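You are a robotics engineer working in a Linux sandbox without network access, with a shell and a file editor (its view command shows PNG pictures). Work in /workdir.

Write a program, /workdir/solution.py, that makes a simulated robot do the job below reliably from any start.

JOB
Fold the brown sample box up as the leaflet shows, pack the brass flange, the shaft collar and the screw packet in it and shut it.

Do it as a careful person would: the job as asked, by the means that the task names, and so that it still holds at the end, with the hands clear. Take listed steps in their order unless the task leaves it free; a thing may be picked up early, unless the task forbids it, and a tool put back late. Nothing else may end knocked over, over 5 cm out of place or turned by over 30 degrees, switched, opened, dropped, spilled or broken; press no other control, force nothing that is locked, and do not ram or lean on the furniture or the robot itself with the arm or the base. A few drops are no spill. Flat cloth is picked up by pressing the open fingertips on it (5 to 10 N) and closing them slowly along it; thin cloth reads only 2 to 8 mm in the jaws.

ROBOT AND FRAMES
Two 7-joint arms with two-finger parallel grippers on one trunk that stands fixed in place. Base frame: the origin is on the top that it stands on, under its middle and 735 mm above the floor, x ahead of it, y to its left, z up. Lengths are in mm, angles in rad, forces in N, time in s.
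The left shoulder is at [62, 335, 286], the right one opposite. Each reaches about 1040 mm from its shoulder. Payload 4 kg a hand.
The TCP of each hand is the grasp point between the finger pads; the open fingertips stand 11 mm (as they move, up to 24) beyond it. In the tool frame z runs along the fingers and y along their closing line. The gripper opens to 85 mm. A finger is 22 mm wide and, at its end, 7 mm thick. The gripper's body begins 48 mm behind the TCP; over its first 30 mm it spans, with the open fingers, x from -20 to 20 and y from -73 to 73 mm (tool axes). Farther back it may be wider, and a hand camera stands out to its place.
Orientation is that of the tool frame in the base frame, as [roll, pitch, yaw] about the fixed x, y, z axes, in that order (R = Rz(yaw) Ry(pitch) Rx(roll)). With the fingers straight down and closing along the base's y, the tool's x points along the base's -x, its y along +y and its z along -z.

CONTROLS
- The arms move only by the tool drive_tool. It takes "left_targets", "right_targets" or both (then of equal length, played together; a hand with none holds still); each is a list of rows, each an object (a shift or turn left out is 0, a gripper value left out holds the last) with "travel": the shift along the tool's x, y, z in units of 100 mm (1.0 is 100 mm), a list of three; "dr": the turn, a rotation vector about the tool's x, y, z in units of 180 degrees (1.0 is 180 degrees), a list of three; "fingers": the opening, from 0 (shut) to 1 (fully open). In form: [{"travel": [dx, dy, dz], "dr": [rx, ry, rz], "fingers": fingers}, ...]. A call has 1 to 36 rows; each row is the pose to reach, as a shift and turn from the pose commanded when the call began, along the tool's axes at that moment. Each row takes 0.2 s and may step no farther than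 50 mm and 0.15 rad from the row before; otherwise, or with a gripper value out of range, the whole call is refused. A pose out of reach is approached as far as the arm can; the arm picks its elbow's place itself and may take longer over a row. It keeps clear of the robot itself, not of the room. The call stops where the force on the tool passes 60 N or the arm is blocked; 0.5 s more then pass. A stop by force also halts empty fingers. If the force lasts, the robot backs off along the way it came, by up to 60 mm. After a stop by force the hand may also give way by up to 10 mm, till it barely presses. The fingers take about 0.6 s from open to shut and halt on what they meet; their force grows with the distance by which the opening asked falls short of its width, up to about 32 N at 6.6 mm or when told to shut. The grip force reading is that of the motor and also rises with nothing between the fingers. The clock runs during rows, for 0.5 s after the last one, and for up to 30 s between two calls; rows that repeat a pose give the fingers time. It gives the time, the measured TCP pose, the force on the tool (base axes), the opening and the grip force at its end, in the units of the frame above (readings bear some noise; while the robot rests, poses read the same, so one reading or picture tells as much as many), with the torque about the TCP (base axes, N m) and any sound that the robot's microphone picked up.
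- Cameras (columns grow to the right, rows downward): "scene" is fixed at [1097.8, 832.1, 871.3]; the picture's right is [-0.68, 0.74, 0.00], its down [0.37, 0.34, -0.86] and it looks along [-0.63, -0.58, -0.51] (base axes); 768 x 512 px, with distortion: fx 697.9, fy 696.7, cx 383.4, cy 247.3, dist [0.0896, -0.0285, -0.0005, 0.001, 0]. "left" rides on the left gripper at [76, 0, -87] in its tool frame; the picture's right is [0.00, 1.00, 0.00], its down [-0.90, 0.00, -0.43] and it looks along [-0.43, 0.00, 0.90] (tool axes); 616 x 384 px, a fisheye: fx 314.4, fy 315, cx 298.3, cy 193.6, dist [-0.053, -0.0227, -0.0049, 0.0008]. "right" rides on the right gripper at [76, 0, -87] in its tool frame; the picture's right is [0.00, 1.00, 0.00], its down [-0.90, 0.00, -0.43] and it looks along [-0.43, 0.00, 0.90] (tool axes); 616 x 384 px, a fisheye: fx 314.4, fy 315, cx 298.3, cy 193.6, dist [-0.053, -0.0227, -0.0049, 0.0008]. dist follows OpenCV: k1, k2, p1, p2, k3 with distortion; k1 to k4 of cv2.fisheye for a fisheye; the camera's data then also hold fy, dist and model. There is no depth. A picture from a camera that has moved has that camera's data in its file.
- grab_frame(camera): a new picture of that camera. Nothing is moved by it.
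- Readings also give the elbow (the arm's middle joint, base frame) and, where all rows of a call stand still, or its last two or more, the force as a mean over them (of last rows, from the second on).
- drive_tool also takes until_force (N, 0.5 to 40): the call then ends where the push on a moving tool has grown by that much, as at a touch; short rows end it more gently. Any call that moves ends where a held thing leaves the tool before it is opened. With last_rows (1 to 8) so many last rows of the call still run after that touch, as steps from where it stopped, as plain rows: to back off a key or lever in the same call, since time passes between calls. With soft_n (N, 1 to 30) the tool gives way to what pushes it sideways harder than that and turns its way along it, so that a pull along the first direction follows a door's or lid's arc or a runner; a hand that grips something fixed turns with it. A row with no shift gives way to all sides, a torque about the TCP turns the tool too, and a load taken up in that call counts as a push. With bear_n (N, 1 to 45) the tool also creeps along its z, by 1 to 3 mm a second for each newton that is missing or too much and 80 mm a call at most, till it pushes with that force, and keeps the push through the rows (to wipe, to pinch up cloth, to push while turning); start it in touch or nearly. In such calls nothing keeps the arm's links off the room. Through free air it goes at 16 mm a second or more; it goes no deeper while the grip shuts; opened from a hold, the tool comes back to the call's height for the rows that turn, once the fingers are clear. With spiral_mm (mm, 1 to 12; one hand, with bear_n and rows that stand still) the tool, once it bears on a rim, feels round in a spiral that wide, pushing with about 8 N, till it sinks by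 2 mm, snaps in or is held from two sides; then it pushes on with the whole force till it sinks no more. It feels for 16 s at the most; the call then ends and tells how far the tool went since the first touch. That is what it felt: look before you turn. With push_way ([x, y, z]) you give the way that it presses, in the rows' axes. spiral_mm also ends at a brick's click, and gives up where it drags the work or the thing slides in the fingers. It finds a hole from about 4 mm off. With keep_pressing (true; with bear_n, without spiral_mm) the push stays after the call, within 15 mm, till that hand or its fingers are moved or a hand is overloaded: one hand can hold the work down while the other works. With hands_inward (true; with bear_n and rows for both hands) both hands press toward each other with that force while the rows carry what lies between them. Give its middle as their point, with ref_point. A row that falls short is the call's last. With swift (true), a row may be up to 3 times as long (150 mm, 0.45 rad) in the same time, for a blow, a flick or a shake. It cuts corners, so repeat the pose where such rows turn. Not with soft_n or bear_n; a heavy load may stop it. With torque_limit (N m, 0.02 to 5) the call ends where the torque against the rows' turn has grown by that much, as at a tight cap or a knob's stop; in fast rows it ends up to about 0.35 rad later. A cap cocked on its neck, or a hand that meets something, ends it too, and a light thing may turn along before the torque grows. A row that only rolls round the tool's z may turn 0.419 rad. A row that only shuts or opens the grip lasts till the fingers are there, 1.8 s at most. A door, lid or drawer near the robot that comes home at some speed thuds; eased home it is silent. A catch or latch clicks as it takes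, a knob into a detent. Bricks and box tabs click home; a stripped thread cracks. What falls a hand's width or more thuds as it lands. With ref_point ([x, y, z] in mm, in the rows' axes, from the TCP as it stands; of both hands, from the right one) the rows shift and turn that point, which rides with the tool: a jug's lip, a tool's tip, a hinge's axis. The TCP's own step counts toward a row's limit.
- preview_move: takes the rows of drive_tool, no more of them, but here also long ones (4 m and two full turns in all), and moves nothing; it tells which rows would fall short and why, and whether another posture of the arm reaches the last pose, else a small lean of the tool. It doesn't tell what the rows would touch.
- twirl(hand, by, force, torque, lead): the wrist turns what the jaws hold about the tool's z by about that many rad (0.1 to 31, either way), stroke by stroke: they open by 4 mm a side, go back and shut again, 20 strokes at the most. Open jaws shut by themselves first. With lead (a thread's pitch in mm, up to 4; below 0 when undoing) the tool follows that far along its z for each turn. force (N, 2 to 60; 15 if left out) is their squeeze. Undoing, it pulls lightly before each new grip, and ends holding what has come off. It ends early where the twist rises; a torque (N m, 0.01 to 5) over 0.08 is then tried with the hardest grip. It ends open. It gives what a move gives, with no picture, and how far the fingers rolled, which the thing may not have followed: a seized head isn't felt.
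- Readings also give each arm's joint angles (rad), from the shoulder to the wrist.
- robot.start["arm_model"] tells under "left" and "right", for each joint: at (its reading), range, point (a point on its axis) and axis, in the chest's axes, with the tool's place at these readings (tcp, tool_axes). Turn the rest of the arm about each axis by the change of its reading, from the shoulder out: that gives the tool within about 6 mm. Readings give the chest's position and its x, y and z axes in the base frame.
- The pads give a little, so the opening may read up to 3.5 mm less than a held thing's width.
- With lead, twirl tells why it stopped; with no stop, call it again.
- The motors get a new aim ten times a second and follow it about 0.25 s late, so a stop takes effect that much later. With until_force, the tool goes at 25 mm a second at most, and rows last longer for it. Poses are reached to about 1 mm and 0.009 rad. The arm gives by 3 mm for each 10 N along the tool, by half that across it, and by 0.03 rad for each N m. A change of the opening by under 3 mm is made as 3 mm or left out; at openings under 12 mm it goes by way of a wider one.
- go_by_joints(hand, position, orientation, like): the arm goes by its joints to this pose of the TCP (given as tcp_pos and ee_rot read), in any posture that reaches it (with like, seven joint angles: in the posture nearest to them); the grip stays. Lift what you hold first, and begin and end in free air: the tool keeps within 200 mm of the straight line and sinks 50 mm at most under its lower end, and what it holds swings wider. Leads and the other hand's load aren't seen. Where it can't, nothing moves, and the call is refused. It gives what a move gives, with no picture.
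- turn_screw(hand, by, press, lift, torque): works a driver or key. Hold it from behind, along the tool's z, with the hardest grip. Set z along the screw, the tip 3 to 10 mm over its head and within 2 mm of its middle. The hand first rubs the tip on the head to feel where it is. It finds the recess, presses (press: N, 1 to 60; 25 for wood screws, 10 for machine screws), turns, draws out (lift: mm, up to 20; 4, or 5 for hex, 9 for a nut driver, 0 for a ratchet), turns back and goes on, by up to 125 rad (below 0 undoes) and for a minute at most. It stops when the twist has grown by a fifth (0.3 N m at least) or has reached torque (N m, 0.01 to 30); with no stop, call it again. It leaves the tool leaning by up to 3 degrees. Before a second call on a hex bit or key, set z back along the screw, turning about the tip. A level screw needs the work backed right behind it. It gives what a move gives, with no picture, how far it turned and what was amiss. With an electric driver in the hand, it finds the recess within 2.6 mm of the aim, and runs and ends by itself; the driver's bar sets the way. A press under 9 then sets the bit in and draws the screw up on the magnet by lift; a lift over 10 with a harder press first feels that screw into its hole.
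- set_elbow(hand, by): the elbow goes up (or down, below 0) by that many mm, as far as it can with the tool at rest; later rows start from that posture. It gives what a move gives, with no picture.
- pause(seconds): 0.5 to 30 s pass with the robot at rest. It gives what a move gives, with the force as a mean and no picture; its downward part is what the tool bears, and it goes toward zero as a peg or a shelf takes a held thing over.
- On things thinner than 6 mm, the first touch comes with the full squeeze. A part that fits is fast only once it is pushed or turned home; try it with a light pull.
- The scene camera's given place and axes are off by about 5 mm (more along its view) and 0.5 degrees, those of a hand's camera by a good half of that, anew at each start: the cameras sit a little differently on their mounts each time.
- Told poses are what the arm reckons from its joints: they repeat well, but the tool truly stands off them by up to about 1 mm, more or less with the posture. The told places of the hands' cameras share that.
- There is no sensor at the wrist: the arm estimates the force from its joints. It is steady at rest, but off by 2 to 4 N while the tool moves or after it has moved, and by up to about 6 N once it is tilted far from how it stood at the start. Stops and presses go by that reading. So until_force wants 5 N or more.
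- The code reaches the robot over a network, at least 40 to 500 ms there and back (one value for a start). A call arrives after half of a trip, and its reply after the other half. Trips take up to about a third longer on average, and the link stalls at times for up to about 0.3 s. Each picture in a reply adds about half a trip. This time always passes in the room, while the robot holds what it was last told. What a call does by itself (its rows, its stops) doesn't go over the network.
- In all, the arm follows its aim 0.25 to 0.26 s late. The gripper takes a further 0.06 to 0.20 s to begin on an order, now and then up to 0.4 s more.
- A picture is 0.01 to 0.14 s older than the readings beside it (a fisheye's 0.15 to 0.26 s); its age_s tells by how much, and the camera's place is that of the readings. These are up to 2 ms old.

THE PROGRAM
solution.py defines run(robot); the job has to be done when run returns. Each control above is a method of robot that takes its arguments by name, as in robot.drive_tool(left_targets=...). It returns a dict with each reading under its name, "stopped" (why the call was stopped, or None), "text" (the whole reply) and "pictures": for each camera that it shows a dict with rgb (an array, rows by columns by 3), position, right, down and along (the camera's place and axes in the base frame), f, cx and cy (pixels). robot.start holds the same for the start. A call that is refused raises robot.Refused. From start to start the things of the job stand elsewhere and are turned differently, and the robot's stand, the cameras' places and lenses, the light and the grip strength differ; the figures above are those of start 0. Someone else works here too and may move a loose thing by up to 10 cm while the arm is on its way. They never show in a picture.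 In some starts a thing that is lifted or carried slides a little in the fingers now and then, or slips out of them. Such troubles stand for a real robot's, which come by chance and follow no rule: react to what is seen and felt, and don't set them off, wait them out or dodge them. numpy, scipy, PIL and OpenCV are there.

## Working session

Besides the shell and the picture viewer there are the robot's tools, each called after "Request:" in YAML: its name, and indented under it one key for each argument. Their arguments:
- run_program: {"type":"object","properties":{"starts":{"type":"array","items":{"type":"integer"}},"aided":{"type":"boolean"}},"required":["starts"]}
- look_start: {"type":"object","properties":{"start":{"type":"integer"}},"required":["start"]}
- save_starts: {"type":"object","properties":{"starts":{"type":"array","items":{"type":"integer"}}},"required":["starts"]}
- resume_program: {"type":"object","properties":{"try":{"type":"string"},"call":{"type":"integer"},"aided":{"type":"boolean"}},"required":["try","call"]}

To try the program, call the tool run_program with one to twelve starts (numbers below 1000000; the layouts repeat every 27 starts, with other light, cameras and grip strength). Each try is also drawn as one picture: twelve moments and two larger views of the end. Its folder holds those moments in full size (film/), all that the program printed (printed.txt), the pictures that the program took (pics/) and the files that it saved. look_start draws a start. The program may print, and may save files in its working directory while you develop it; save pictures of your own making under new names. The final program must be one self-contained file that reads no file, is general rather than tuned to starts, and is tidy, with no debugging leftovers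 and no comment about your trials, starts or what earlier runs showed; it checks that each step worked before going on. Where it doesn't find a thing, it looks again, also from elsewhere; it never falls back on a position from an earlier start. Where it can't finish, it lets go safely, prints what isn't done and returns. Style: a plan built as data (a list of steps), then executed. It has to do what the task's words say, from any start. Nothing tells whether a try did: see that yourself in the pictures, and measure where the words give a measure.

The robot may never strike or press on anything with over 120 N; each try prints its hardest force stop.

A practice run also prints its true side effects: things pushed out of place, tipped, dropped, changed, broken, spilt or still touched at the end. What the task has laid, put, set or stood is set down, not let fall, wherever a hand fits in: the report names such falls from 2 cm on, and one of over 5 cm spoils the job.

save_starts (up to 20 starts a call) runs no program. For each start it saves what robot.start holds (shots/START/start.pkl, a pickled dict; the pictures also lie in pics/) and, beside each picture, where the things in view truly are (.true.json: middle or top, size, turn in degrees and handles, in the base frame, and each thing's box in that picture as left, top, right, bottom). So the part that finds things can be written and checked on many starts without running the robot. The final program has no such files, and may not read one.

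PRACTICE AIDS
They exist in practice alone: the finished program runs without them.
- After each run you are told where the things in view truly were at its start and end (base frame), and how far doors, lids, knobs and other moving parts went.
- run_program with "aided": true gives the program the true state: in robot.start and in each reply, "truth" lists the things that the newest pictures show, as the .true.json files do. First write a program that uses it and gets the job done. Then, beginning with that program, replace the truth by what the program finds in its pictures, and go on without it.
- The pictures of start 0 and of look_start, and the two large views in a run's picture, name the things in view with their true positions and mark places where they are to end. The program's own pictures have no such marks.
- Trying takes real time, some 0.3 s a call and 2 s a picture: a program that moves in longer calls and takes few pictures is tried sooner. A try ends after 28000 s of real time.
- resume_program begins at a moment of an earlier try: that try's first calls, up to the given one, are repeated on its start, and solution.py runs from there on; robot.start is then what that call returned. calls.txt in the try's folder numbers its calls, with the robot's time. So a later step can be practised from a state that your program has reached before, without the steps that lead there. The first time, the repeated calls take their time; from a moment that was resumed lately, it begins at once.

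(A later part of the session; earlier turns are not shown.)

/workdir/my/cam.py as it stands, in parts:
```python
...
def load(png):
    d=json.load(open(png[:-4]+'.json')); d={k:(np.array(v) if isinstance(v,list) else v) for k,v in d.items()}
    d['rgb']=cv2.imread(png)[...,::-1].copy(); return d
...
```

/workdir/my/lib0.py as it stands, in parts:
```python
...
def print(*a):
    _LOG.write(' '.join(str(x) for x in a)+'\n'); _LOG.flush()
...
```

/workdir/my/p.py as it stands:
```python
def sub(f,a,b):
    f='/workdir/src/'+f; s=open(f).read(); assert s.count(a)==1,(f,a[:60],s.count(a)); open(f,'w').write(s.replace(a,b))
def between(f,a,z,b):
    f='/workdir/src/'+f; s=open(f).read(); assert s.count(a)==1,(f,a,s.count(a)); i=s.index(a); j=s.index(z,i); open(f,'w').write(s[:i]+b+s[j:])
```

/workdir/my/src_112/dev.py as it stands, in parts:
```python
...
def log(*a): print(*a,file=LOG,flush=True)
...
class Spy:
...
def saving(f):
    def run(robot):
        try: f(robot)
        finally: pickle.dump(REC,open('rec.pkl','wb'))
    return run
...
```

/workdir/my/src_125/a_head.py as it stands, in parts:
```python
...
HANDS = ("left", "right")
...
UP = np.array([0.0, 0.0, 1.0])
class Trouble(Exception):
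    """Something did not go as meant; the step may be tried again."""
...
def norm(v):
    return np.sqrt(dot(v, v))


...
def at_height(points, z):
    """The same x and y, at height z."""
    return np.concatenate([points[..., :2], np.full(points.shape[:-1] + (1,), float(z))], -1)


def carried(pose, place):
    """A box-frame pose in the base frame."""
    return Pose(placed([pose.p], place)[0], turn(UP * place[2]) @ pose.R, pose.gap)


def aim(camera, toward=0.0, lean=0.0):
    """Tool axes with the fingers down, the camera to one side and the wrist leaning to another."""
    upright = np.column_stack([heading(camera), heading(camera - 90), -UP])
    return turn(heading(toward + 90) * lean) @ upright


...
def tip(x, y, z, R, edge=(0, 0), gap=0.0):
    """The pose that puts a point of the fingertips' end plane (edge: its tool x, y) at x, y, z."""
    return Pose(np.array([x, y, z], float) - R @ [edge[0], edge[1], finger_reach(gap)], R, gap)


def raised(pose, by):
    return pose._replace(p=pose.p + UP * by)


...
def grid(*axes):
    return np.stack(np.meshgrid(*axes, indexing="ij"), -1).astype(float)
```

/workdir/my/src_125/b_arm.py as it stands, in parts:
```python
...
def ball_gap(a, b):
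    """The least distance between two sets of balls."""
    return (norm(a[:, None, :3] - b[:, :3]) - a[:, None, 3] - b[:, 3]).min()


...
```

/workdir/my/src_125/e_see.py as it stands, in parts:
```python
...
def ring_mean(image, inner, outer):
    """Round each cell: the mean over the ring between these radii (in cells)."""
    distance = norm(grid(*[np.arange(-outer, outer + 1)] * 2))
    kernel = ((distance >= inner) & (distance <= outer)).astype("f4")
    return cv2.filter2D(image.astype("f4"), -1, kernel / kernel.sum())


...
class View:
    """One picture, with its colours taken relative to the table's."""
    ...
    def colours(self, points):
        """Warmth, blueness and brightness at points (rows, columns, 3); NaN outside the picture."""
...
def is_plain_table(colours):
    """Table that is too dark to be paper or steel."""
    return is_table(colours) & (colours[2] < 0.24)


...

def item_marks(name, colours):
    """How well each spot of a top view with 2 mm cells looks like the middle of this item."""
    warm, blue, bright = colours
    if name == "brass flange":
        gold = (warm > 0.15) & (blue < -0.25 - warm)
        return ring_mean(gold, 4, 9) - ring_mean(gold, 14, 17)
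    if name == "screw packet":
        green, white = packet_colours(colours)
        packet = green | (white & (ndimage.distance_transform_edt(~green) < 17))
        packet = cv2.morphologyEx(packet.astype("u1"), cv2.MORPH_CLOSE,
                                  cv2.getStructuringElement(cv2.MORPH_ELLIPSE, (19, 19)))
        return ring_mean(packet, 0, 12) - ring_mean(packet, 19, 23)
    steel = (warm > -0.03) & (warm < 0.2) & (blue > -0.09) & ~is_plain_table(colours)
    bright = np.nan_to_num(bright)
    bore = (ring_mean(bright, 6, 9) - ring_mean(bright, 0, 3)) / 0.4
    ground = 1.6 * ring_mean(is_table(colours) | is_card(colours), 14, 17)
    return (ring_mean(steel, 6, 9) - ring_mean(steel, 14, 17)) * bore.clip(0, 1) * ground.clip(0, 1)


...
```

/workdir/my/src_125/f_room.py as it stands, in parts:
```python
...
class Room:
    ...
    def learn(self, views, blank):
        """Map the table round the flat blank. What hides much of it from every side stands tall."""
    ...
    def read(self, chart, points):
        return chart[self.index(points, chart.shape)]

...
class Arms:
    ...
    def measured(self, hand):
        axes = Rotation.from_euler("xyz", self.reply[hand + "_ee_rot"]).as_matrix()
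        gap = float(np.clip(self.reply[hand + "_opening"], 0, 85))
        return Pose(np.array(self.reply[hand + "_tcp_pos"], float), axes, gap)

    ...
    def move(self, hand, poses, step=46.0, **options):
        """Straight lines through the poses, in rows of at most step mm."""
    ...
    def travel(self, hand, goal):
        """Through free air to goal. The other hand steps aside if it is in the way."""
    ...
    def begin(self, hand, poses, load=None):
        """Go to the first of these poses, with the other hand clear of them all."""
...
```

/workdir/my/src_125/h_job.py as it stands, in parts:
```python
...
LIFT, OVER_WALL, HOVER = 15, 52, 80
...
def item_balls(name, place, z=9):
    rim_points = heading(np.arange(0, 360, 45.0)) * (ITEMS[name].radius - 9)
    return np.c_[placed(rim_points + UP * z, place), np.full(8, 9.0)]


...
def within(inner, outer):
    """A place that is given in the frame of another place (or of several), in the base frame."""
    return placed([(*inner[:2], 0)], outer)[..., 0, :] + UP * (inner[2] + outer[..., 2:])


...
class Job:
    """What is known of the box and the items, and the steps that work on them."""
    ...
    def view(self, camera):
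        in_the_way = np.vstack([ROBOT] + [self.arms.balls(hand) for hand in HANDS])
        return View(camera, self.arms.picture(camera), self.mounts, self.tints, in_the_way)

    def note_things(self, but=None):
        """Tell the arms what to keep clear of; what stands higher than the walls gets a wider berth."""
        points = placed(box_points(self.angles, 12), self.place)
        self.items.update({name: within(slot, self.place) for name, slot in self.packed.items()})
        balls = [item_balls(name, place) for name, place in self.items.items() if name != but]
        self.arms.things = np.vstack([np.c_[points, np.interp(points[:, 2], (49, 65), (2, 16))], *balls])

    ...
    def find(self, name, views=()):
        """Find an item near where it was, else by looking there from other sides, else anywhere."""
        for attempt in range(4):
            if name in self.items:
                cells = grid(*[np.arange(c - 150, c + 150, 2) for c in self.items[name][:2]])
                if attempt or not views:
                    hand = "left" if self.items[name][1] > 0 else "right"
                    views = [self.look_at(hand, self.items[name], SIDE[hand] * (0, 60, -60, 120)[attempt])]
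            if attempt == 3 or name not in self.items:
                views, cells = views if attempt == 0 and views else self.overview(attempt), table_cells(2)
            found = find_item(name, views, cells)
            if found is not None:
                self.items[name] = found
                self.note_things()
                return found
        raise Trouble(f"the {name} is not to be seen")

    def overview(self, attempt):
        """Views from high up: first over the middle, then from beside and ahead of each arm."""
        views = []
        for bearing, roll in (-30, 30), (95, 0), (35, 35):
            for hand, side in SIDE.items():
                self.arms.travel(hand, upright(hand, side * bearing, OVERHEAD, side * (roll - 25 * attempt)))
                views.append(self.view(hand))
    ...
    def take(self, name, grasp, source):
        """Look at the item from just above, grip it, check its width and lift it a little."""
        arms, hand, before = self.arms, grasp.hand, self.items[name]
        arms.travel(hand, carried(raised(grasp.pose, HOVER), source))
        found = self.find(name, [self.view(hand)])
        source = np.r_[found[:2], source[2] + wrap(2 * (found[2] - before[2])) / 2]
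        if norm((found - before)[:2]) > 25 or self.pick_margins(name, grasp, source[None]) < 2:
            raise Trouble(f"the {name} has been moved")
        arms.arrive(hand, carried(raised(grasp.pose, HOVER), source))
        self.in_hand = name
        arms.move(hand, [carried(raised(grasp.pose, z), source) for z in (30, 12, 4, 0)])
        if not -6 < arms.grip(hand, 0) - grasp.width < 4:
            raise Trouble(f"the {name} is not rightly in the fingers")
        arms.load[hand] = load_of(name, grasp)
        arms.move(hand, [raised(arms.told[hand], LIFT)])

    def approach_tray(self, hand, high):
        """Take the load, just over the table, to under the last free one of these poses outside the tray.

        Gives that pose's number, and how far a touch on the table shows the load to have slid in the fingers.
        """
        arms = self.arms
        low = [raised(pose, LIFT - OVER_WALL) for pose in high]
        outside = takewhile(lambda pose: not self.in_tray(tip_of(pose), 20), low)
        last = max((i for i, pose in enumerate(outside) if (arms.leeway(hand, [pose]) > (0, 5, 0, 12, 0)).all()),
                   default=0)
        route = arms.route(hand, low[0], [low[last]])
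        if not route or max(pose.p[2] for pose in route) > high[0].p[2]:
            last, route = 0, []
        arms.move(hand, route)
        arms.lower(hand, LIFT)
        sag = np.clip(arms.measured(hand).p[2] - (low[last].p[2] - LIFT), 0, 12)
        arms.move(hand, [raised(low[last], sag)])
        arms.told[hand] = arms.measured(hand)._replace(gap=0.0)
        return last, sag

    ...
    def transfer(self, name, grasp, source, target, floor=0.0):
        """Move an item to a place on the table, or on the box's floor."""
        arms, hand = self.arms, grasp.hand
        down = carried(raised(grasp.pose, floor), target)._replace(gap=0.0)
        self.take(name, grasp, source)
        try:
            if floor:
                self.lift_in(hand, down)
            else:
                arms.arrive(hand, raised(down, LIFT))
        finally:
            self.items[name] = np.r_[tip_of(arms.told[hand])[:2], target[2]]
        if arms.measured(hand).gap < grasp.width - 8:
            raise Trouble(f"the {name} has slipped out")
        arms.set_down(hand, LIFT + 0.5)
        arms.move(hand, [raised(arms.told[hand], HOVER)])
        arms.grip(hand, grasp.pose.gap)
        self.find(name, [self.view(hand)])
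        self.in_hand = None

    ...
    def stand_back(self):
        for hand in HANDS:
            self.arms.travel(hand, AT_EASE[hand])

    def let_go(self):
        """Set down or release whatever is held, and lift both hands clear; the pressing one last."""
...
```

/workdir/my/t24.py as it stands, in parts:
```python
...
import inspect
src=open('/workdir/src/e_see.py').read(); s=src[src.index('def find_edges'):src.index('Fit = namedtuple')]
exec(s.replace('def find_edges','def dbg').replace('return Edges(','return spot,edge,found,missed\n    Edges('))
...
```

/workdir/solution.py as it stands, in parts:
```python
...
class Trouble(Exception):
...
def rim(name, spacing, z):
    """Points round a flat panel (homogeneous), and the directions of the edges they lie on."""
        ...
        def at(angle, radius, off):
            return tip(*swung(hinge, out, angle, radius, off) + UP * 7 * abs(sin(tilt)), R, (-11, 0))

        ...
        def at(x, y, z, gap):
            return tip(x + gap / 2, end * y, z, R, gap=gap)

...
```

View /workdir/my/a.png

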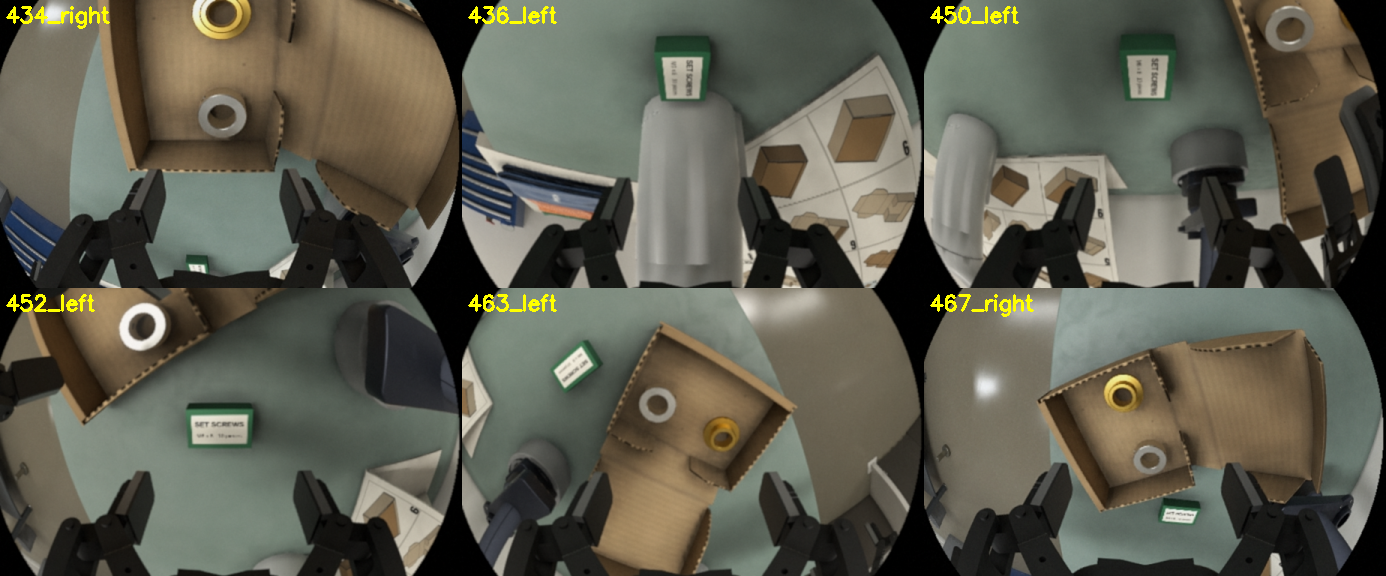

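```bash
cd /workdir && sed -n '/    def slide(self/,/    # moving the items/p' src/h_job.py; sed -n '/    def carrying_leeway/,/    # the steps/p' src/h_job.py; sed -n '/    def pack(self/,/    def put_in/p' src/h_job.py; grep -h -A3 "TROUBLE.*rightly" runs/1[01]*/log.txt | grep -c TROUBLE; for f in $(grep -l "TROUBLE.*rightly" runs/0[89]*/log.txt runs/1[01]*/log.txt); do grep -B2 -A4 "TROUBLE.*rightly" $f | grep "find\|grip" | cut -c1-110 | tr '\n' '|'; echo; done | head -24
```

```text
    def slide(self, slide):
        """Pinch a side wall and slide the box along these places."""
        arms, hand, grip = self.arms, slide.hand, slide.grip
        above, path = raised(grip, HOVER)._replace(gap=36.0), [carried(grip, place) for place in slide.places]
        cloud = (thinned(box_points(self.angles), 25) - grip.p) @ grip.R
        arms.begin(hand, [carried(above, self.place), *path, raised(path[-1], HOVER)],
                   np.c_[cloud, np.zeros(len(cloud))])
        if self.locate([self.view(hand)]) > 8:
            raise Trouble("the box has been moved")
        arms.arrive(hand, carried(above, self.place))
        arms.move(hand, [carried(raised(above, z - HOVER), self.place) for z in (30, 15, 0)])
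        if arms.grip(hand, 0) > 9:
            raise Trouble("the fingers caught more than the side wall")
        arms.move(hand, path + path[-1:], step=30)
        self.place = slide.places[-1]
        arms.grip(hand, 26)
        arms.move(hand, [raised(arms.told[hand], HOVER)])
        self.note_things()
        self.locate(self.look_round(0))

    def shift_blank(self, goal):
        """Take the flat blank a stretch toward goal and see where it has got to."""
        way, angle = goal[:2] - self.place[:2], wrap(goal[2] - self.place[2])
        change = self.drag(way) if norm(way) > 2.5 * abs(angle) else self.shove(np.clip(angle, -15, 15))
        views = self.look_round(0)
        self.place = search_box(views, {}, self.place + change, 80, 32)
        self.locate(views)

    def shove(self, angle):
        """Turn the blank by pushing a side edge with a fingertip, far from the blank's middle."""
        options, edges = [], ((119.5, -88), (121, -40), (109, 165), (109, 190))
        for (x, y), hand, camera in product(edges, HANDS, range(0, 360, 90)):
            lever, rest = y - BLANK_MIDDLE[1], x + (7 if camera % 180 else 11)
            depth, side = np.radians(abs(angle)) * (120**2 + lever**2) / abs(lever), np.sign(angle * lever)
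            poses = landing(lambda z: tip(side * (rest + 8), y, z, aim(camera))).poses
            poses += [tip(side * (rest - depth + back), y, z, aim(camera))
                      for back, z in ((0, -0.7), (4, 0), (4, 100))]
            path = [carried(pose, self.place) for pose in poses]
            balls = np.vstack([hand_balls(pose) for pose in path])
            margin = min(self.room.margin(hand, poses, self.place[None])[0],
                         self.room.read(self.room.table, tip_of(path[0])) - 10,
                         *(ball_gap(balls, item_balls(name, place)) for name, place in self.items.items()))
            options.append((depth + shortfall(margin), margin, hand, path))
        _, margin, hand, path = min(options, key=lambda option: option[0])
        if margin < 0:
            raise Trouble("no hand can turn the blank")
        self.arms.begin(hand, path)
        self.arms.move(hand, path[1:-3])
        self.arms.move(hand, path[-3:-1], step=6)
        self.arms.move(hand, path[-1:])
        return UP * angle

    def drag(self, way):
        """Draw the blank along with a fingertip on it, which slips about as far."""
        stroke = np.r_[way * min(1.7, 110 / norm(way)), 0]
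        spots = placed(grid(np.arange(-50, 51, 10), np.arange(-110, 211, 20), [0]).reshape(-1, 3), self.place)
        lever = spots - placed([BLANK_MIDDLE], self.place)
        cost = (np.abs(np.cross(lever, stroke)[:, 2]) - 0.15 * lever @ stroke) / norm(stroke)
        starts = np.repeat(spots - stroke / 5, 12, 0) + np.outer(np.tile(np.arange(0, 360, 30), len(spots)), UP)
        options = []
        for hand, lean, camera in product(HANDS, (0, 20), (0, 180)):
            pose = tip(0, 0, CARD + 5 + 11 * sin(lean), aim(camera, 0, lean))
            margin = np.min([self.room.margin(hand, [pose, raised(pose, HOVER)], starts + stroke * part)
                             for part in (0, 0.5, 1)], 0)
            margin[self.room.read(self.room.table, at_height(starts + stroke, 0)) < 10] = -99
            total = np.repeat(cost, 12) + lean / 4 + shortfall(margin + 4)
            options.append((total.min(), hand, carried(pose, starts[np.argmin(total)])))
        _, hand, pose = min(options, key=lambda option: option[0])
        self.arms.begin(hand, [raised(pose, HOVER), pose, pose._replace(p=pose.p + stroke)])
        self.arms.move(hand, [raised(pose, 15), pose])
        self.arms.press(hand, 10)
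        down = self.arms.told[hand]
        self.arms.move(hand, [down._replace(p=down.p + stroke)], step=12, bear_n=10,
                       push_way=(down.R.T @ -UP).tolist())
        self.arms.move(hand, [raised(self.arms.told[hand], HOVER)])
        return 0.6 * stroke

    # moving the items
    def carrying_leeway(self, way, name, grasp, source, target):
        ends = [carried(raised(grasp.pose, LIFT), end) for end in (source, target)]
        return self.arms.leeway(grasp.hand, way(grasp.hand, *ends), load_of(name, grasp))

    def park(self, name, swept, tray):
        """Move an item to a spot that the box will not cover and from which it can go into the tray."""
        item, slot = ITEMS[name], within(ITEMS[name].slot, tray)
        free = (swept > item.radius + 28) & (self.room.table > 45) & (self.room.field[..., 2] > 55)
        for other in set(self.items) - {name}:
            free &= norm(self.room.cells[..., :2] - self.items[other][:2]) > 90
        cells = self.room.cells[::4, ::4][free[::4, ::4]]
        spots = (cells[:, None] + np.outer(np.arange(0, 360, 30), UP)).reshape(-1, 3)
        packing = list(grasps(item, item.most_lean, 1))
        efforts = np.array([self.effort(grasp, spots) + self.effort(grasp, slot[None]) for grasp in packing])
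        later = (efforts.min(0) + norm(spots[:, :2] - tray[:2]) / 3
                 + shortfall((self.room.read(swept, spots) - item.radius) / 3))
        picks = (list(self.picks(name, lean, 2, askew)) for lean, askew in ((50, 0), (60, 15), (60, 30)))
        options = []
        for grasp, source in next(filter(None, picks), []):
            cost = (self.effort(grasp, source[None]) + norm(spots[:, :2] - source[:2]) / 2
                    + self.effort(grasp, spots) + later)
            options += [(cost[i], grasp, source, i) for i in np.argsort(cost)[:180:3]]
        if not options:
            raise Trouble(f"the {name} is out of reach")

        def with_detours(option):
            cost, grasp, source, i = option
            barred = (self.carrying_leeway(way, name, grasp, source, spots[i])[:ARM].min() < 5
                      for way in (glide, over_the_top))
            onward = self.carrying_leeway(glide, name, packing[np.argmin(efforts[:, i])], spots[i], slot)
            return cost + 400 * sum(takewhile(bool, barred)) + 400 * (onward[:THINGS].min() < 0)

        _, grasp, source, i = min(sorted(options, key=lambda option: option[0])[:300], key=with_detours)
        self.transfer(name, grasp, source, spots[i])
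        if norm((self.items[name] - spots[i])[:2]) > 12:
            raise Trouble(f"the {name} did not arrive")

    def clear_table(self, k):
        """Park the items that lie in the way of the folds from k on."""
        swept, tray = self.planner.swept(range(k, LID), self.place)
        for name in sorted(set(ITEMS) - set(self.packed), key=lambda name: -self.items[name][0]):
            if self.room.read(swept, at_height(self.items[name], 0)) < ITEMS[name].radius + 17:
                self.park(name, swept, tray)

    # the steps
    def pack(self, name):
        """Take an item to its slot in the tray and see that it lies there."""
        def off_slot():
            return norm((self.in_box(name) - ITEMS[name].slot)[:2])

        if off_slot() > 12 and self.put_in(name):
            self.locate([self.view(hand) for hand in HANDS])
            if off_slot() > 12:
                raise Trouble(f"the {name} is not where it belongs")
        self.packed[name] = self.in_box(name)

    def put_in(self, name):
5
  find 216 v57 flange [ 290.8 -341.8    0. ] err [ 2.8 -0.8] |  grip 220 right 0.0 19.3 [ 287.3 -341.6    9.4] [1.4, -0.2, 1.3]|  find 230 v60 flange [ 228.8 -379.8    0. ] err [2.8 0.2] |
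  find 62 v15 collar [ 230. -224.    0.] err [0. 0.] |
  find 219 v57 flange [ 310. -310.    0.] err [ 1. -1.] |  grip 222 right 43.6 39.5 [ 308.  -308.     3.3] [-1.3, 2.8, 38.6]|
  find 62 v15 flange [ 48. 232.   0.] err [5. 0.] |
  find 424 v99 packet [235.2 191.4 114.8] err [-2.8  1.4] 0.7751426696777344|  grip 427 left 0.0 28.2 [233.4 195.6   2.4] [-1.3, -0.1, -1.7]|
  find 233 v59 flange [ 310.8 -420.2    0. ] err [ 1.8 -0.2] |  grip 236 right 43.7 41.7 [ 312.1 -421.     1.1] [-2.4, 2.8, 36.0]|
  find 221 v57 flange [ 290.7 -360.3    0. ] err [-0.3 -0.3] |  grip 225 right 43.9 27.7 [ 288.  -361.2    2.9] [-1.4, 2.0, 30.0]|  find 236 v60 flange [ 290.7 -360.3    0. ] err [-0.3  0.7] |
  find 47 v13 packet [206.8 338.7  90. ] err [  3.8 -21.3] -23.0|
  find 270 v68 collar [ 230.  -360.5    0. ] err [-1.   1.5] |  grip 273 right 0.0 25.4 [ 222.2 -358.7    7.8] [-0.7, -0.7, -1.4]|  find 284 v71 collar [ 156.  -334.5    0. ] err [-1.   0.5] |
  grip 269 right 0.0 19.1 [  58.2 -164.9   12.1] [-0.6, -0.9, 0.3]|  find 281 v65 flange [  48. -218.    0.] err [5. 5.] |
  grip 236 right 0.0 36.2 [ 313.9 -202.1    7.5] [1.2, -0.5, 1.3]|
  find 70 v15 flange [ 322. -136.    0.] err  |
  find 66 v15 collar [ 118. -246.    0.] err  |
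  find 402 v100 collar [ 290. -460.    0.] err  |  grip 405 right 0.0 21.4 [ 290.2 -460.5    3.6] [-0.7, 2.0, -0.7]|
  find 415 v97 flange [250.8 237.8   0. ] err  |  grip 418 left 0.0 28.8 [247.9 239.8   9.3] [-0.6, 1.7, -0.1]|
  find 68 v15 flange [ 170. -104.    0.] err  |
```

```bash
cd /workdir && cat > my/e2.py <<'E'
import sys; sys.path.insert(0,'/workdir/my')
from p import *
sub('h_job.py','''        """Look at the item from just above, grip it, check its width and lift it a little."""
        arms, hand, before = self.arms, grasp.hand, self.items[name]
        arms.travel(hand, carried(raised(grasp.pose, HOVER), source))
''','''        """From just above the item: look at it, grip it, check its width and lift it a little."""
        arms, hand, before = self.arms, grasp.hand, self.items[name]
''')
sub('h_job.py','''for z in (30, 12, 4, 0)])
        if not -6 <''','''for z in (30, 12, 4, 0)])
        if arms.measured(hand).p[2] > grasp.pose.p[2] + 5:
            arms.move(hand, [raised(arms.told[hand], 30)])
            raise Trouble(f"a finger has come down on the {name}")
        if not -6 <''')
sub('h_job.py','''        self.take(name, grasp, source)
        try:''','''        arms.begin(hand, [carried(raised(grasp.pose, z), end) for end in (source, target) for z in (HOVER, 0)])
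        self.take(name, grasp, source)
        try:''')
sub('h_job.py','''        for attempt in range(4):
            if name in self.items:''','''        near = []
        for attempt in range(4):
            if name in self.items:''')
sub('h_job.py','''SIDE[hand] * (0, 60, -60, 120)[attempt])]
''','''SIDE[hand] * (0, 60, -60, 120)[attempt])]
                    near += views
''')
sub('h_job.py','''                return found
        raise Trouble(f"the {name} is not to be seen")
''','''                return found
        if name == "shaft collar" and near:
            others = [place for other, place in self.items.items() if other != name]
            standing = find_on_rim(near, cells_round(self.items[name]), others)
            if standing is not None:
                self.lay_flat(name, standing)
                raise Trouble(f"the {name} stood on its rim")
        raise Trouble(f"the {name} is not to be seen")
''')
sub('h_job.py','cells = grid(*[np.arange(c - 150, c + 150, 2) for c in self.items[name][:2]])','cells = cells_round(self.items[name])')
sub('h_job.py','''    def approach_tray(self''','''    def lay_flat(self, name, standing):
        """Tip over a ring that stands on its rim, toward the side where the table is free."""
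        self.note_things(but=name)
        options, things = [], self.arms.things[self.arms.things[:, 2] > 6]
        for hand, camera, way in product(HANDS, range(0, 360, 90), (0, 180)):
            place, lying = standing + UP * way, within((30, 0, 0), standing + UP * way)
            poses = [tip(x, 0, z, aim(camera)) for x, z in ((-32, 100), (-32, 30), (6, 30), (6, 100))]
            path = [carried(pose, place) for pose in poses]
            balls = np.vstack([item_balls(name, lying), *map(hand_balls, path)])
            margin = min(self.room.margin(hand, poses, place[None])[0], ball_gap(balls, things),
                         self.room.read(self.room.table, at_height(lying, 0)) - 20)
            options.append((margin, hand, path, lying))
        margin, hand, path, lying = max(options, key=lambda option: option[0])
        if margin < 0:
            raise Trouble(f"the {name} stands on its rim where no hand can lay it flat")
        self.arms.begin(hand, path)
        self.arms.move(hand, path[1:], step=8)
        self.items[name] = lying

    def approach_tray(self''')
sub('e_see.py','''    steel = (warm > -0.03) & (warm < 0.2) & (blue > -0.09) & ~is_plain_table(colours)
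    bright = np.nan_to_num(bright)
''','''    steel, bright = is_steel(colours), np.nan_to_num(bright)
''')
sub('e_see.py','''def item_marks(name, colours):''','''def is_steel(colours):
    warm, blue, _ = colours
    return (warm > -0.03) & (warm < 0.2) & (blue > -0.09) & ~is_plain_table(colours)


def cells_round(place):
    return grid(*[np.arange(c - 150, c + 150, 2) for c in place[:2]])


def item_marks(name, colours):''')
s=open('/workdir/src/e_see.py').read().rstrip('\n')
s+='''


def find_on_rim(views, cells, others):
    """The place (x, y, yaw of its axis) of a collar that stands on its rim, or None.

    Its section at half height is what looks like steel in every view and is none of the other items.
    """
    cells = at_height(cells, 20)
    solid = np.all([is_steel(view.colours(cells)) for view in views]
                   + [norm(cells[..., :2] - other[:2]) > 40 for other in others], 0)
    marks = ring_mean(solid, 0, 4) - ring_mean(solid, 13, 16)
    best = np.unravel_index(np.argmax(marks), marks.shape)
    if marks[best] < 0.6:
        return None
    blob = cells[solid & (norm(cells - cells[best]) < 30)][:, :2]
    axis = np.linalg.eigh(np.cov(blob.T))[1][:, 0]
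    return np.r_[blob.mean(0), np.degrees(np.arctan2(axis[1], axis[0]))]
'''
open('/workdir/src/e_see.py','w').write(s+'\n')
E
tail -c 60 src/e_see.py | od -c | tail -3; head -c 120 src/f_room.py | od -c | head -2; python my/e2.py && sh my/mk.sh && cat > my/rim.py <<'E'
import sys,json,glob,cv2,numpy as np
sys.path.insert(0,'/workdir'); import solution as S
d='/workdir/runs/125_start210/pics/'
names=sorted(glob.glob(d+'*_right.png')); tints={}; mounts={'right':np.zeros(6),'left':np.zeros(6)}
def V(p):
    j=json.load(open(p[:-4]+'.json')); j={k:(np.array(v) if isinstance(v,list) else v) for k,v in j.items()}; j['rgb']=cv2.imread(p)[...,::-1].copy()
    return S.View('right',j,mounts,tints,S.ROBOT)
print(json.load(open(names[3][:-4]+'.json')).keys())
for p in names[1:4]: V(p)
sets=[[d+f'{n:03d}_right.png' for n in s] for s in ((70,75,78,81),(75,78,81),(106,109,112,114))]
ims=[]
for s in sets:
    vs=[V(p) for p in s]; c=S.cells_round(np.array([364,-55.])); o=[np.array([304,-223.]),np.array([210,301.])]
    print(S.find_on_rim(vs,c,o))
    m=[S.is_steel(v.colours(S.at_height(c,20))) for v in vs]; a=np.all(m,0); mk=S.ring_mean(a,0,4)-S.ring_mean(a,13,16); print(mk.max())
    ims.append(np.hstack(m+[a*0]*(4-len(m))+[a]))
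cv2.imwrite('/workdir/my/a.png',cv2.resize(np.vstack(ims).astype('u1')*255,None,fx=1.6,fy=1.6,interpolation=0))
E
python my/rim.py
```

```text
0000040   a   w       +       9   0       *       (   w   i   d   t   h
0000060       <       l   e   n   g   t   h   )   ]  \n
0000074
0000000  \n  \n   #       -   -   -   -   -   -   -   -   -   -   -   -
0000020   -   -   -   -   -   -   -   -   -   -   -   -   -   -   -   -
dict_keys(['position', 'right', 'down', 'along', 'f', 'cx', 'cy', 'fy', 'dist', 'model', 'age_s'])
[ 435.93191489 -165.88510638  158.28265268]
0.9285711
[ 428.76571429 -173.25142857  140.07978354]
0.87857115
[ 435.1025641  -166.76923077  137.04495466]
0.935714
```

View /workdir/my/a.png

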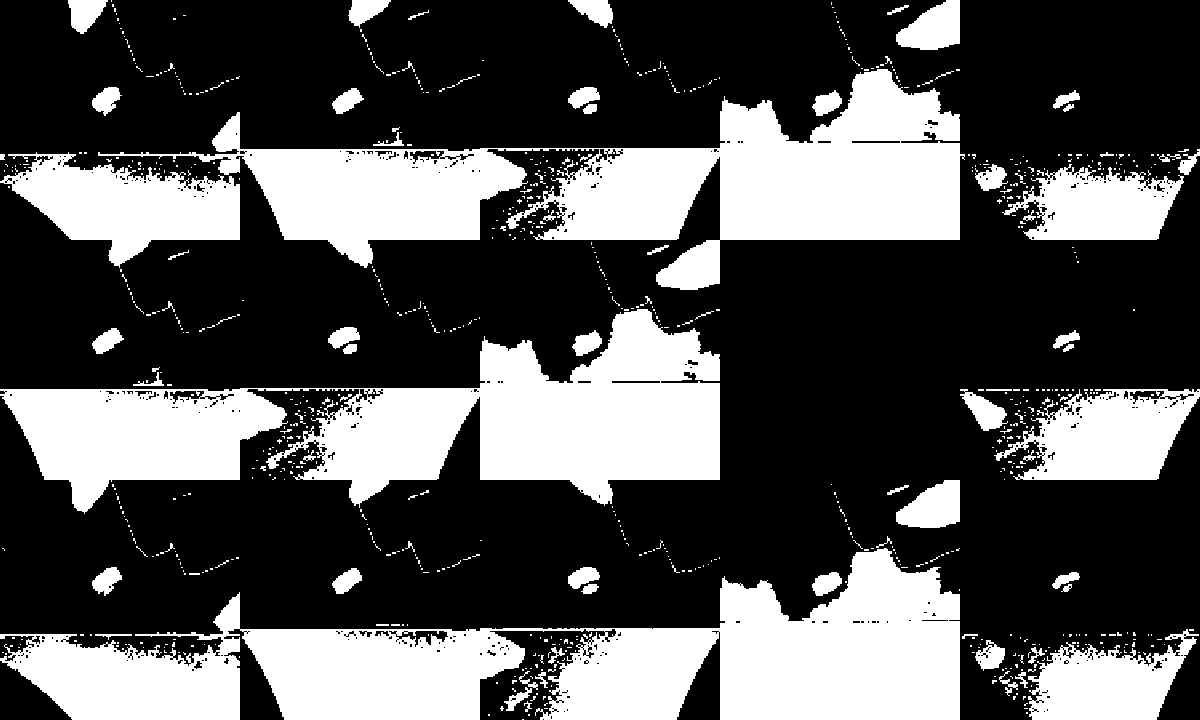

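```bash
cd /workdir && sed -n 55,68p src/f_room.py && python - <<'E'
import sys; sys.path.insert(0,'/workdir/my')
from p import *
between('e_see.py','def find_on_rim','    marks = ring_mean(solid','''def find_on_rim(views, cells, allowed):
    """The place (x, y, yaw of its axis) of a collar that stands on its rim on the allowed cells, or None.

    Its section at half height is what looks like steel in every view.
    """
    cells = at_height(cells, 20)
    solid = allowed & np.all([ndimage.binary_closing(is_steel(view.colours(cells)), iterations=3)
                              for view in views], 0)
''')
sub('h_job.py','''            others = [place for other, place in self.items.items() if other != name]
            standing = find_on_rim(near, cells_round(self.items[name]), others)
''','''            cells = at_height(cells_round(self.items[name]), 0)
            apart_from = [norm(cells[..., :2] - at[:2]) > 40 for other, at in self.items.items() if other != name]
            standing = find_on_rim(near, cells, np.all([self.room.read(self.room.table, cells) > 5, *apart_from], 0))
''')
s=open('/workdir/my/rim.py').read().replace("print(S.find_on_rim(vs,c,o))","print(S.find_on_rim(vs,c,c[...,0]<378))")
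open('/workdir/my/rim.py','w').write(s)
E
sh my/mk.sh; python my/rim.py; awk 'length>115' solution.py; grep -n "def at_height" -A3 solution.py; sed -n '/    def find(self/,/    def overview/p' solution.py
```

```text
    def index(self, points, shape):
        corner = self.cells[0, 0]
        return tuple(np.clip(((points[..., k] - corner[k]) / CELL + 0.5).astype(int), 0, size - 1)
                     for k, size in enumerate(shape))

    def read(self, chart, points):
        return chart[self.index(points, chart.shape)]

    def mask(self, points, places):
        """The cells that these box-frame points cover at any of the places."""
        mask = np.zeros(self.cells.shape[:2], "u1")
        mask[self.index(placed(points, places), mask.shape)] = 1
        return mask

dict_keys(['position', 'right', 'down', 'along', 'f', 'cx', 'cy', 'fy', 'dist', 'model', 'age_s'])
[ 339.45185185  -72.67407407 -154.12649732]
0.9285711
[ 339.45185185  -72.67407407 -154.12649732]
0.87857115
[ 339.84172662  -73.70503597 -150.60505679]
0.935714
            standing = find_on_rim(near, cells, np.all([self.room.read(self.room.table, cells) > 5, *apart_from], 0))
76:def at_height(points, z):
77-    """The same x and y, at height z."""
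78-    return np.concatenate([points[..., :2], np.full(points.shape[:-1] + (1,), float(z))], -1)
79-
    def find(self, name, views=()):
        """Find an item near where it was, else by looking there from other sides, else anywhere."""
        near = []
        for attempt in range(4):
            if name in self.items:
                cells = cells_round(self.items[name])
                if attempt or not views:
                    hand = "left" if self.items[name][1] > 0 else "right"
                    views = [self.look_at(hand, self.items[name], SIDE[hand] * (0, 60, -60, 120)[attempt])]
                    near += views
            if attempt == 3 or name not in self.items:
                views, cells = views if attempt == 0 and views else self.overview(attempt), table_cells(2)
            found = find_item(name, views, cells)
            if found is not None:
                self.items[name] = found
                self.note_things()
                return found
        if name == "shaft collar" and near:
            cells = at_height(cells_round(self.items[name]), 0)
            apart_from = [norm(cells[..., :2] - at[:2]) > 40 for other, at in self.items.items() if other != name]
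            standing = find_on_rim(near, cells, np.all([self.room.read(self.room.table, cells) > 5, *apart_from], 0))
            if standing is not None:
                self.lay_flat(name, standing)
                raise Trouble(f"the {name} stood on its rim")
        raise Trouble(f"the {name} is not to be seen")

    def overview(self, attempt):
```

```bash
cd /workdir && python - <<'E'
import sys; sys.path.insert(0,'/workdir/my')
from p import *
between('h_job.py','        if name == "shaft collar" and near:','        raise Trouble(f"the {name} is not to be seen")','''        if name == "shaft collar" and self.planner and self.lay_flat(name, near):
            raise Trouble(f"the {name} stood on its rim")
''')
between('h_job.py','    def lay_flat(self','        self.note_things(but=name)\n        options, things','''    def lay_flat(self, name, views):
        """If these views show the collar on its rim, tip it over to the side where the table is free."""
        cells = at_height(cells_round(self.items[name]), 0)
        free = [norm(cells[..., :2] - at[:2]) > 40 for other, at in self.items.items() if other != name]
        standing = find_on_rim(views, cells, np.all([self.room.read(self.room.table, cells) > 5, *free], 0))
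        if standing is None:
            return False
''')
sub('h_job.py','''        self.items[name] = lying
''','''        self.items[name] = lying
        return True
''')
E
sed -n '/    def __init__(self, robot):/,/    def view/p;/    def survey/,/    def calibrate/p' src/h_job.py; cat > src/x9.py <<'E'

def diag(robot):
    j=Job(Spy(robot)); A=j.arms; n='shaft collar'
    j.items.update({n:np.array([364,-55,0.]),'brass flange':np.array([304,-223,0.]),'screw packet':np.array([210,301,45.])}); j.place=np.array([151,53,109.])
    j.note_things(); j.let_go(); j.stand_back()
    views=j.overview(0); j.room.learn(views,j.place if False else BLANKARG(j)); j.planner=True
    for i in range(2):
        try: log('found',j.find(n)); break
        except Trouble as e: log('TROUBLE',e,j.items[n],TRUTH[n]['centre'])
run=saving(diag)
E
```

```text
    def __init__(self, robot):
        self.room = Room()
        self.arms = Arms(robot, self.room)
        self.mounts = {camera: np.zeros(6) for camera in HANDS}
        self.tints, self.overviews, self.planner = {}, [], None
        self.place, self.angles = None, {}
        self.bending = {}, {}  # angles before and after a fold whose outcome has not been seen yet
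        self.items, self.packed = {}, {}  # places in the base frame; places in the box frame
        self.in_hand = None  # the item being moved, until it is seen where it should be

    # looking

    def view(self, camera):
    def survey(self):
        """Find the flat blank, map the table round it and find the items."""
        for attempt in range(3):
            self.overviews = self.overview(attempt)
            views = self.overviews[:2]
            place = fit_box(views, search_box(views, {}, (180, 0, 0), 300, 180), {}).place
            edges = [find_edges(view, place, {}, 10) for view in views]
            if sum(len(e.panel) - 2 * len(e.missed) for e in edges) > 60:
                self.place = place
                self.room.learn(self.overviews, self.place)
                for name in ITEMS:
                    self.find(name, self.overviews)
                return
        raise Trouble("the blank is not to be seen")

    def calibrate(self):
```

```bash
cd /workdir && sed -i 's/j.place if False else BLANKARG(j)/j.place/' src/x9.py && cd src && cat [a-i]_*.py dev.py x9.py > ../solution.py; cd ..; python -c "import ast;ast.parse(open('solution.py').read())"
```

```text
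(no output)
```

Request:
resume_program:
  try: "125_start210"
  call: 45
  aided: true

```text
start 210: the program ran to its end; ended at 255 s after 45 calls; force stops 0; side effects: none; picture: runs/127_start210/film.png
truly, at the start (base frame, mm): brown sample box middle [151.0, 53.0, 2.0], turned 109.0 degrees; brass flange middle [304.0, -223.0, 9.0], turned 86.0 degrees; brown sample box inside top [150.0, 52.0, 3.0], turned 109.0 degrees; shaft collar middle [366.0, -55.0, 9.0], turned -151.0 degrees; screw packet middle [210.0, 301.0, 9.0], turned 135.0 degrees; brown sample box left front ear middle [266.0, -12.0, 2.0], turned to -0.0 degrees (shut 90.0, open 0.0); brown sample box inner wall middle [279.0, 98.0, 2.0], turned to 0.0 degrees (shut 90.0, open 0.0); brown sample box wall top middle [255.0, 89.0, 2.0], turned to -0.0 degrees (shut 90.0, open 0.0); brown sample box left side middle [184.0, -41.0, 2.0], turned to -0.0 degrees (shut 90.0, open 0.0); brown sample box front wall middle [231.0, 81.0, 2.0], turned to -0.0 degrees (shut 90.0, open 0.0); brown sample box left back ear middle [105.0, -69.0, 2.0], turned to 0.0 degrees (shut 90.0, open 0.0); brown sample box right front ear middle [200.0, 175.0, 2.0], turned to -0.0 degrees (shut 90.0, open 0.0)
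truly, at the end (base frame, mm): brown sample box middle [151.0, 53.0, 2.0], turned 109.0 degrees; brass flange middle [304.0, -223.0, 9.0], turned 86.0 degrees; brown sample box inside top [150.0, 52.0, 3.0], turned 109.0 degrees; shaft collar middle [318.0, -91.0, 9.0], turned -132.0 degrees; screw packet middle [210.0, 301.0, 9.0], turned 135.0 degrees; brown sample box left front ear middle [266.0, -12.0, 2.0], turned to -0.0 degrees (shut 90.0, open 0.0); brown sample box left side middle [184.0, -41.0, 2.0], turned to -0.0 degrees (shut 90.0, open 0.0); brown sample box inner wall middle [279.0, 98.0, 2.0], turned to 0.0 degrees (shut 90.0, open 0.0); brown sample box wall top middle [255.0, 89.0, 2.0], turned to -0.0 degrees (shut 90.0, open 0.0); brown sample box front wall middle [231.0, 81.0, 2.0], turned to -0.0 degrees (shut 90.0, open 0.0); brown sample box left back ear middle [105.0, -69.0, 2.0], turned to 0.0 degrees (shut 90.0, open 0.0); brown sample box back wall middle [72.0, 25.0, 2.0], turned to -0.0 degrees (shut 90.0, open 0.0); brown sample box right front ear middle [200.0, 175.0, 2.0], turned to -0.0 degrees (shut 90.0, open 0.0); brown sample box left lid wing middle [24.0, -86.0, 2.0], turned to 0.0 degrees (shut 90.0, open 0.0); brown sample box right side middle [118.0, 146.0, 2.0], turned to -0.0 degrees (shut 90.0, open 0.0); brown sample box lid middle [-3.0, -2.0, 2.0], turned to -0.0 degrees (shut 90.0, open 0.0)
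truly, parts that move: brown sample box left front ear turns from 90 (shut) to 0 (open) degrees: -0 at the start, -0 to -0 on the way, -0 at the end; brown sample box inner wall turns from 90 (shut) to 0 (open) degrees: 0 at the start, 0 to 0 on the way, 0 at the end; brown sample box wall top turns from 90 (shut) to 0 (open) degrees: -0 at the start, -0 to -0 on the way, -0 at the end; brown sample box left side turns from 90 (shut) to 0 (open) degrees: -0 at the start, -0 to -0 on the way, -0 at the end; brown sample box front wall turns from 90 (shut) to 0 (open) degrees: -0 at the start, -0 to -0 on the way, -0 at the end; brown sample box left back ear turns from 90 (shut) to 0 (open) degrees: 0 at the start, 0 to 0 on the way, 0 at the end; brown sample box right front ear turns from 90 (shut) to 0 (open) degrees: -0 at the start, -0 to -0 on the way, -0 at the end; brown sample box right side turns from 90 (shut) to 0 (open) degrees: -0 at the start, -0 to -0 on the way, -0 at the end
```

```bash
cd /workdir && cat runs/127_start210/log.txt | cut -c1-200 | grep -v "mine sync" | head -20
```

```text
TROUBLE the shaft collar stood on its rim [ 313.5  -87.4 -151.1] [343.0, -74.0, 20.0]
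  find 45 v16 collar [317.5 -91.4   0. ] err [-0.5 -0.4] 
found [317.5 -91.4   0. ]
```

```bash
cd /workdir && sh my/mk.sh && awk 'length>115' solution.py; diff my/solution_125.py solution.py | grep '^[<>]' | cut -c1-130; sh my/mk.sh dev.py
```

```text
> def is_steel(colours):
>     warm, blue, _ = colours
>     return (warm > -0.03) & (warm < 0.2) & (blue > -0.09) & ~is_plain_table(colours)
> 
> 
> def cells_round(place):
>     return grid(*[np.arange(c - 150, c + 150, 2) for c in place[:2]])
> 
> 
<     steel = (warm > -0.03) & (warm < 0.2) & (blue > -0.09) & ~is_plain_table(colours)
<     bright = np.nan_to_num(bright)
>     steel, bright = is_steel(colours), np.nan_to_num(bright)
> def find_on_rim(views, cells, allowed):
>     """The place (x, y, yaw of its axis) of a collar that stands on its rim on the allowed cells, or None.
> 
>     Its section at half height is what looks like steel in every view.
>     """
>     cells = at_height(cells, 20)
>     solid = allowed & np.all([ndimage.binary_closing(is_steel(view.colours(cells)), iterations=3)
>                               for view in views], 0)
>     marks = ring_mean(solid, 0, 4) - ring_mean(solid, 13, 16)
>     best = np.unravel_index(np.argmax(marks), marks.shape)
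>     if marks[best] < 0.6:
>         return None
>     blob = cells[solid & (norm(cells - cells[best]) < 30)][:, :2]
>     axis = np.linalg.eigh(np.cov(blob.T))[1][:, 0]
>     return np.r_[blob.mean(0), np.degrees(np.arctan2(axis[1], axis[0]))]
> 
> 
> 
>         near = []
<                 cells = grid(*[np.arange(c - 150, c + 150, 2) for c in self.items[name][:2]])
>                 cells = cells_round(self.items[name])
>                     near += views
>         if name == "shaft collar" and self.planner and self.lay_flat(name, near):
>             raise Trouble(f"the {name} stood on its rim")
<         """Look at the item from just above, grip it, check its width and lift it a little."""
>         """From just above the item: look at it, grip it, check its width and lift it a little."""
<         arms.travel(hand, carried(raised(grasp.pose, HOVER), source))
>         if arms.measured(hand).p[2] > grasp.pose.p[2] + 5:
>             arms.move(hand, [raised(arms.told[hand], 30)])
>             raise Trouble(f"a finger has come down on the {name}")
>     def lay_flat(self, name, views):
>         """If these views show the collar on its rim, tip it over to the side where the table is free."""
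>         cells = at_height(cells_round(self.items[name]), 0)
>         free = [norm(cells[..., :2] - at[:2]) > 40 for other, at in self.items.items() if other != name]
>         standing = find_on_rim(views, cells, np.all([self.room.read(self.room.table, cells) > 5, *free], 0))
>         if standing is None:
>             return False
>         self.note_things(but=name)
>         options, things = [], self.arms.things[self.arms.things[:, 2] > 6]
>         for hand, camera, way in product(HANDS, range(0, 360, 90), (0, 180)):
>             place, lying = standing + UP * way, within((30, 0, 0), standing + UP * way)
>             poses = [tip(x, 0, z, aim(camera)) for x, z in ((-32, 100), (-32, 30), (6, 30), (6, 100))]
>             path = [carried(pose, place) for pose in poses]
>             balls = np.vstack([item_balls(name, lying), *map(hand_balls, path)])
>             margin = min(self.room.margin(hand, poses, place[None])[0], ball_gap(balls, things),
>                          self.room.read(self.room.table, at_height(lying, 0)) - 20)
>             options.append((margin, hand, path, lying))
>         margin, hand, path, lying = max(options, key=lambda option: option[0])
>         if margin < 0:
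>             raise Trouble(f"the {name} stands on its rim where no hand can lay it flat")
>         self.arms.begin(hand, path)
>         self.arms.move(hand, path[1:], step=8)
>         self.items[name] = lying
>         return True
> 
>         arms.begin(hand, [carried(raised(grasp.pose, z), end) for end in (source, target) for z in (HOVER, 0)])
```

Request:
run_program:
  starts: [209,210]

```text
start 209: the program ran to its end; ended at 923 s after 418 calls; force stops 0; side effects: none; picture: runs/128_start209/film.png
truly, at the start (base frame, mm): brown sample box middle [234.0, -3.0, 2.0], turned 85.0 degrees; brass flange middle [256.0, -243.0, 9.0], turned 132.0 degrees; brown sample box inside top [232.0, -3.0, 3.0], turned 85.0 degrees; shaft collar middle [142.0, -176.0, 9.0], turned -160.0 degrees; screw packet middle [85.0, 182.0, 9.0], turned 123.0 degrees; brown sample box right front ear middle [329.0, 87.0, 2.0], turned to -0.0 degrees (shut 90.0, open 0.0); brown sample box inner wall middle [369.0, -16.0, 2.0], turned to -0.0 degrees (shut 90.0, open 0.0); brown sample box wall top middle [344.0, -13.0, 2.0], turned to -0.0 degrees (shut 90.0, open 0.0); brown sample box front wall middle [318.0, -11.0, 2.0], turned to -0.0 degrees (shut 90.0, open 0.0); brown sample box right side middle [243.0, 95.0, 2.0], turned to -0.0 degrees (shut 90.0, open 0.0); brown sample box left front ear middle [311.0, -110.0, 2.0], turned to -0.0 degrees (shut 90.0, open 0.0); brown sample box right back ear middle [160.0, 103.0, 2.0], turned to 0.0 degrees (shut 90.0, open 0.0); brown sample box left side middle [225.0, -102.0, 2.0], turned to -0.0 degrees (shut 90.0, open 0.0); brown sample box back wall middle [150.0, 4.0, 2.0], turned to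 -0.0 degrees (shut 90.0, open 0.0)
truly, at the end (base frame, mm): brown sample box inside top [245.0, -39.0, 3.0], turned 119.0 degrees; folded blue t-shirt middle [168.0, 814.0, 29.0], turned 91.0 degrees
truly, parts that move: brown sample box right front ear turns from 90 (shut) to 0 (open) degrees: -0 at the start, -54 to 165.9 on the way, 89.6 at the end; brown sample box inner wall turns from 90 (shut) to 0 (open) degrees: -0 at the start, -0 to 135.9 on the way, 86.9 at the end; brown sample box wall top turns from 90 (shut) to 0 (open) degrees: -0 at the start, -0.3 to 95.8 on the way, 92.2 at the end; brown sample box front wall turns from 90 (shut) to 0 (open) degrees: -0 at the start, -0 to 90.8 on the way, 89.4 at the end; brown sample box right side turns from 90 (shut) to 0 (open) degrees: -0 at the start, -0 to 153.1 on the way, 90.8 at the end; brown sample box left front ear turns from 90 (shut) to 0 (open) degrees: -0 at the start, -60.3 to 167 on the way, 89.6 at the end; brown sample box right back ear turns from 90 (shut) to 0 (open) degrees: 0 at the start, -54 to 165.8 on the way, 89.5 at the end; brown sample box left side turns from 90 (shut) to 0 (open) degrees: -0 at the start, -0 to 154.9 on the way, 91.4 at the end
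The box is folded, packed and shut.

start 210: the program ran to its end; ended at 1133 s after 510 calls; force stops 0; side effects: none; picture: runs/128_start210/film.png
truly, at the start (base frame, mm): brown sample box middle [151.0, 53.0, 2.0], turned 109.0 degrees; brass flange middle [304.0, -223.0, 9.0], turned 86.0 degrees; brown sample box inside top [150.0, 52.0, 3.0], turned 109.0 degrees; shaft collar middle [366.0, -55.0, 9.0], turned -151.0 degrees; screw packet middle [210.0, 301.0, 9.0], turned 135.0 degrees; brown sample box left front ear middle [266.0, -12.0, 2.0], turned to -0.0 degrees (shut 90.0, open 0.0); brown sample box inner wall middle [279.0, 98.0, 2.0], turned to 0.0 degrees (shut 90.0, open 0.0); brown sample box wall top middle [255.0, 89.0, 2.0], turned to -0.0 degrees (shut 90.0, open 0.0); brown sample box left side middle [184.0, -41.0, 2.0], turned to -0.0 degrees (shut 90.0, open 0.0); brown sample box front wall middle [231.0, 81.0, 2.0], turned to -0.0 degrees (shut 90.0, open 0.0); brown sample box left back ear middle [105.0, -69.0, 2.0], turned to 0.0 degrees (shut 90.0, open 0.0); brown sample box right front ear middle [200.0, 175.0, 2.0], turned to -0.0 degrees (shut 90.0, open 0.0)
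truly, at the end (base frame, mm): brown sample box inside top [246.0, -37.0, 3.0], turned 119.0 degrees
truly, parts that move: brown sample box left front ear turns from 90 (shut) to 0 (open) degrees: -0 at the start, -57.7 to 164.5 on the way, 89.6 at the end; brown sample box inner wall turns from 90 (shut) to 0 (open) degrees: 0 at the start, 0 to 135.3 on the way, 86.8 at the end; brown sample box wall top turns from 90 (shut) to 0 (open) degrees: -0 at the start, -1.7 to 95.8 on the way, 92.3 at the end; brown sample box left side turns from 90 (shut) to 0 (open) degrees: -0 at the start, -0 to 154.2 on the way, 90.8 at the end; brown sample box front wall turns from 90 (shut) to 0 (open) degrees: -0 at the start, -0.2 to 90.7 on the way, 89.4 at the end; brown sample box left back ear turns from 90 (shut) to 0 (open) degrees: 0 at the start, -57.6 to 164.9 on the way, 87 at the end; brown sample box right front ear turns from 90 (shut) to 0 (open) degrees: -0 at the start, -38.3 to 165.9 on the way, 89.6 at the end; brown sample box right side turns from 90 (shut) to 0 (open) degrees: -0 at the start, -0 to 148.9 on the way, 90 at the end
The box is folded, packed and shut.
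```

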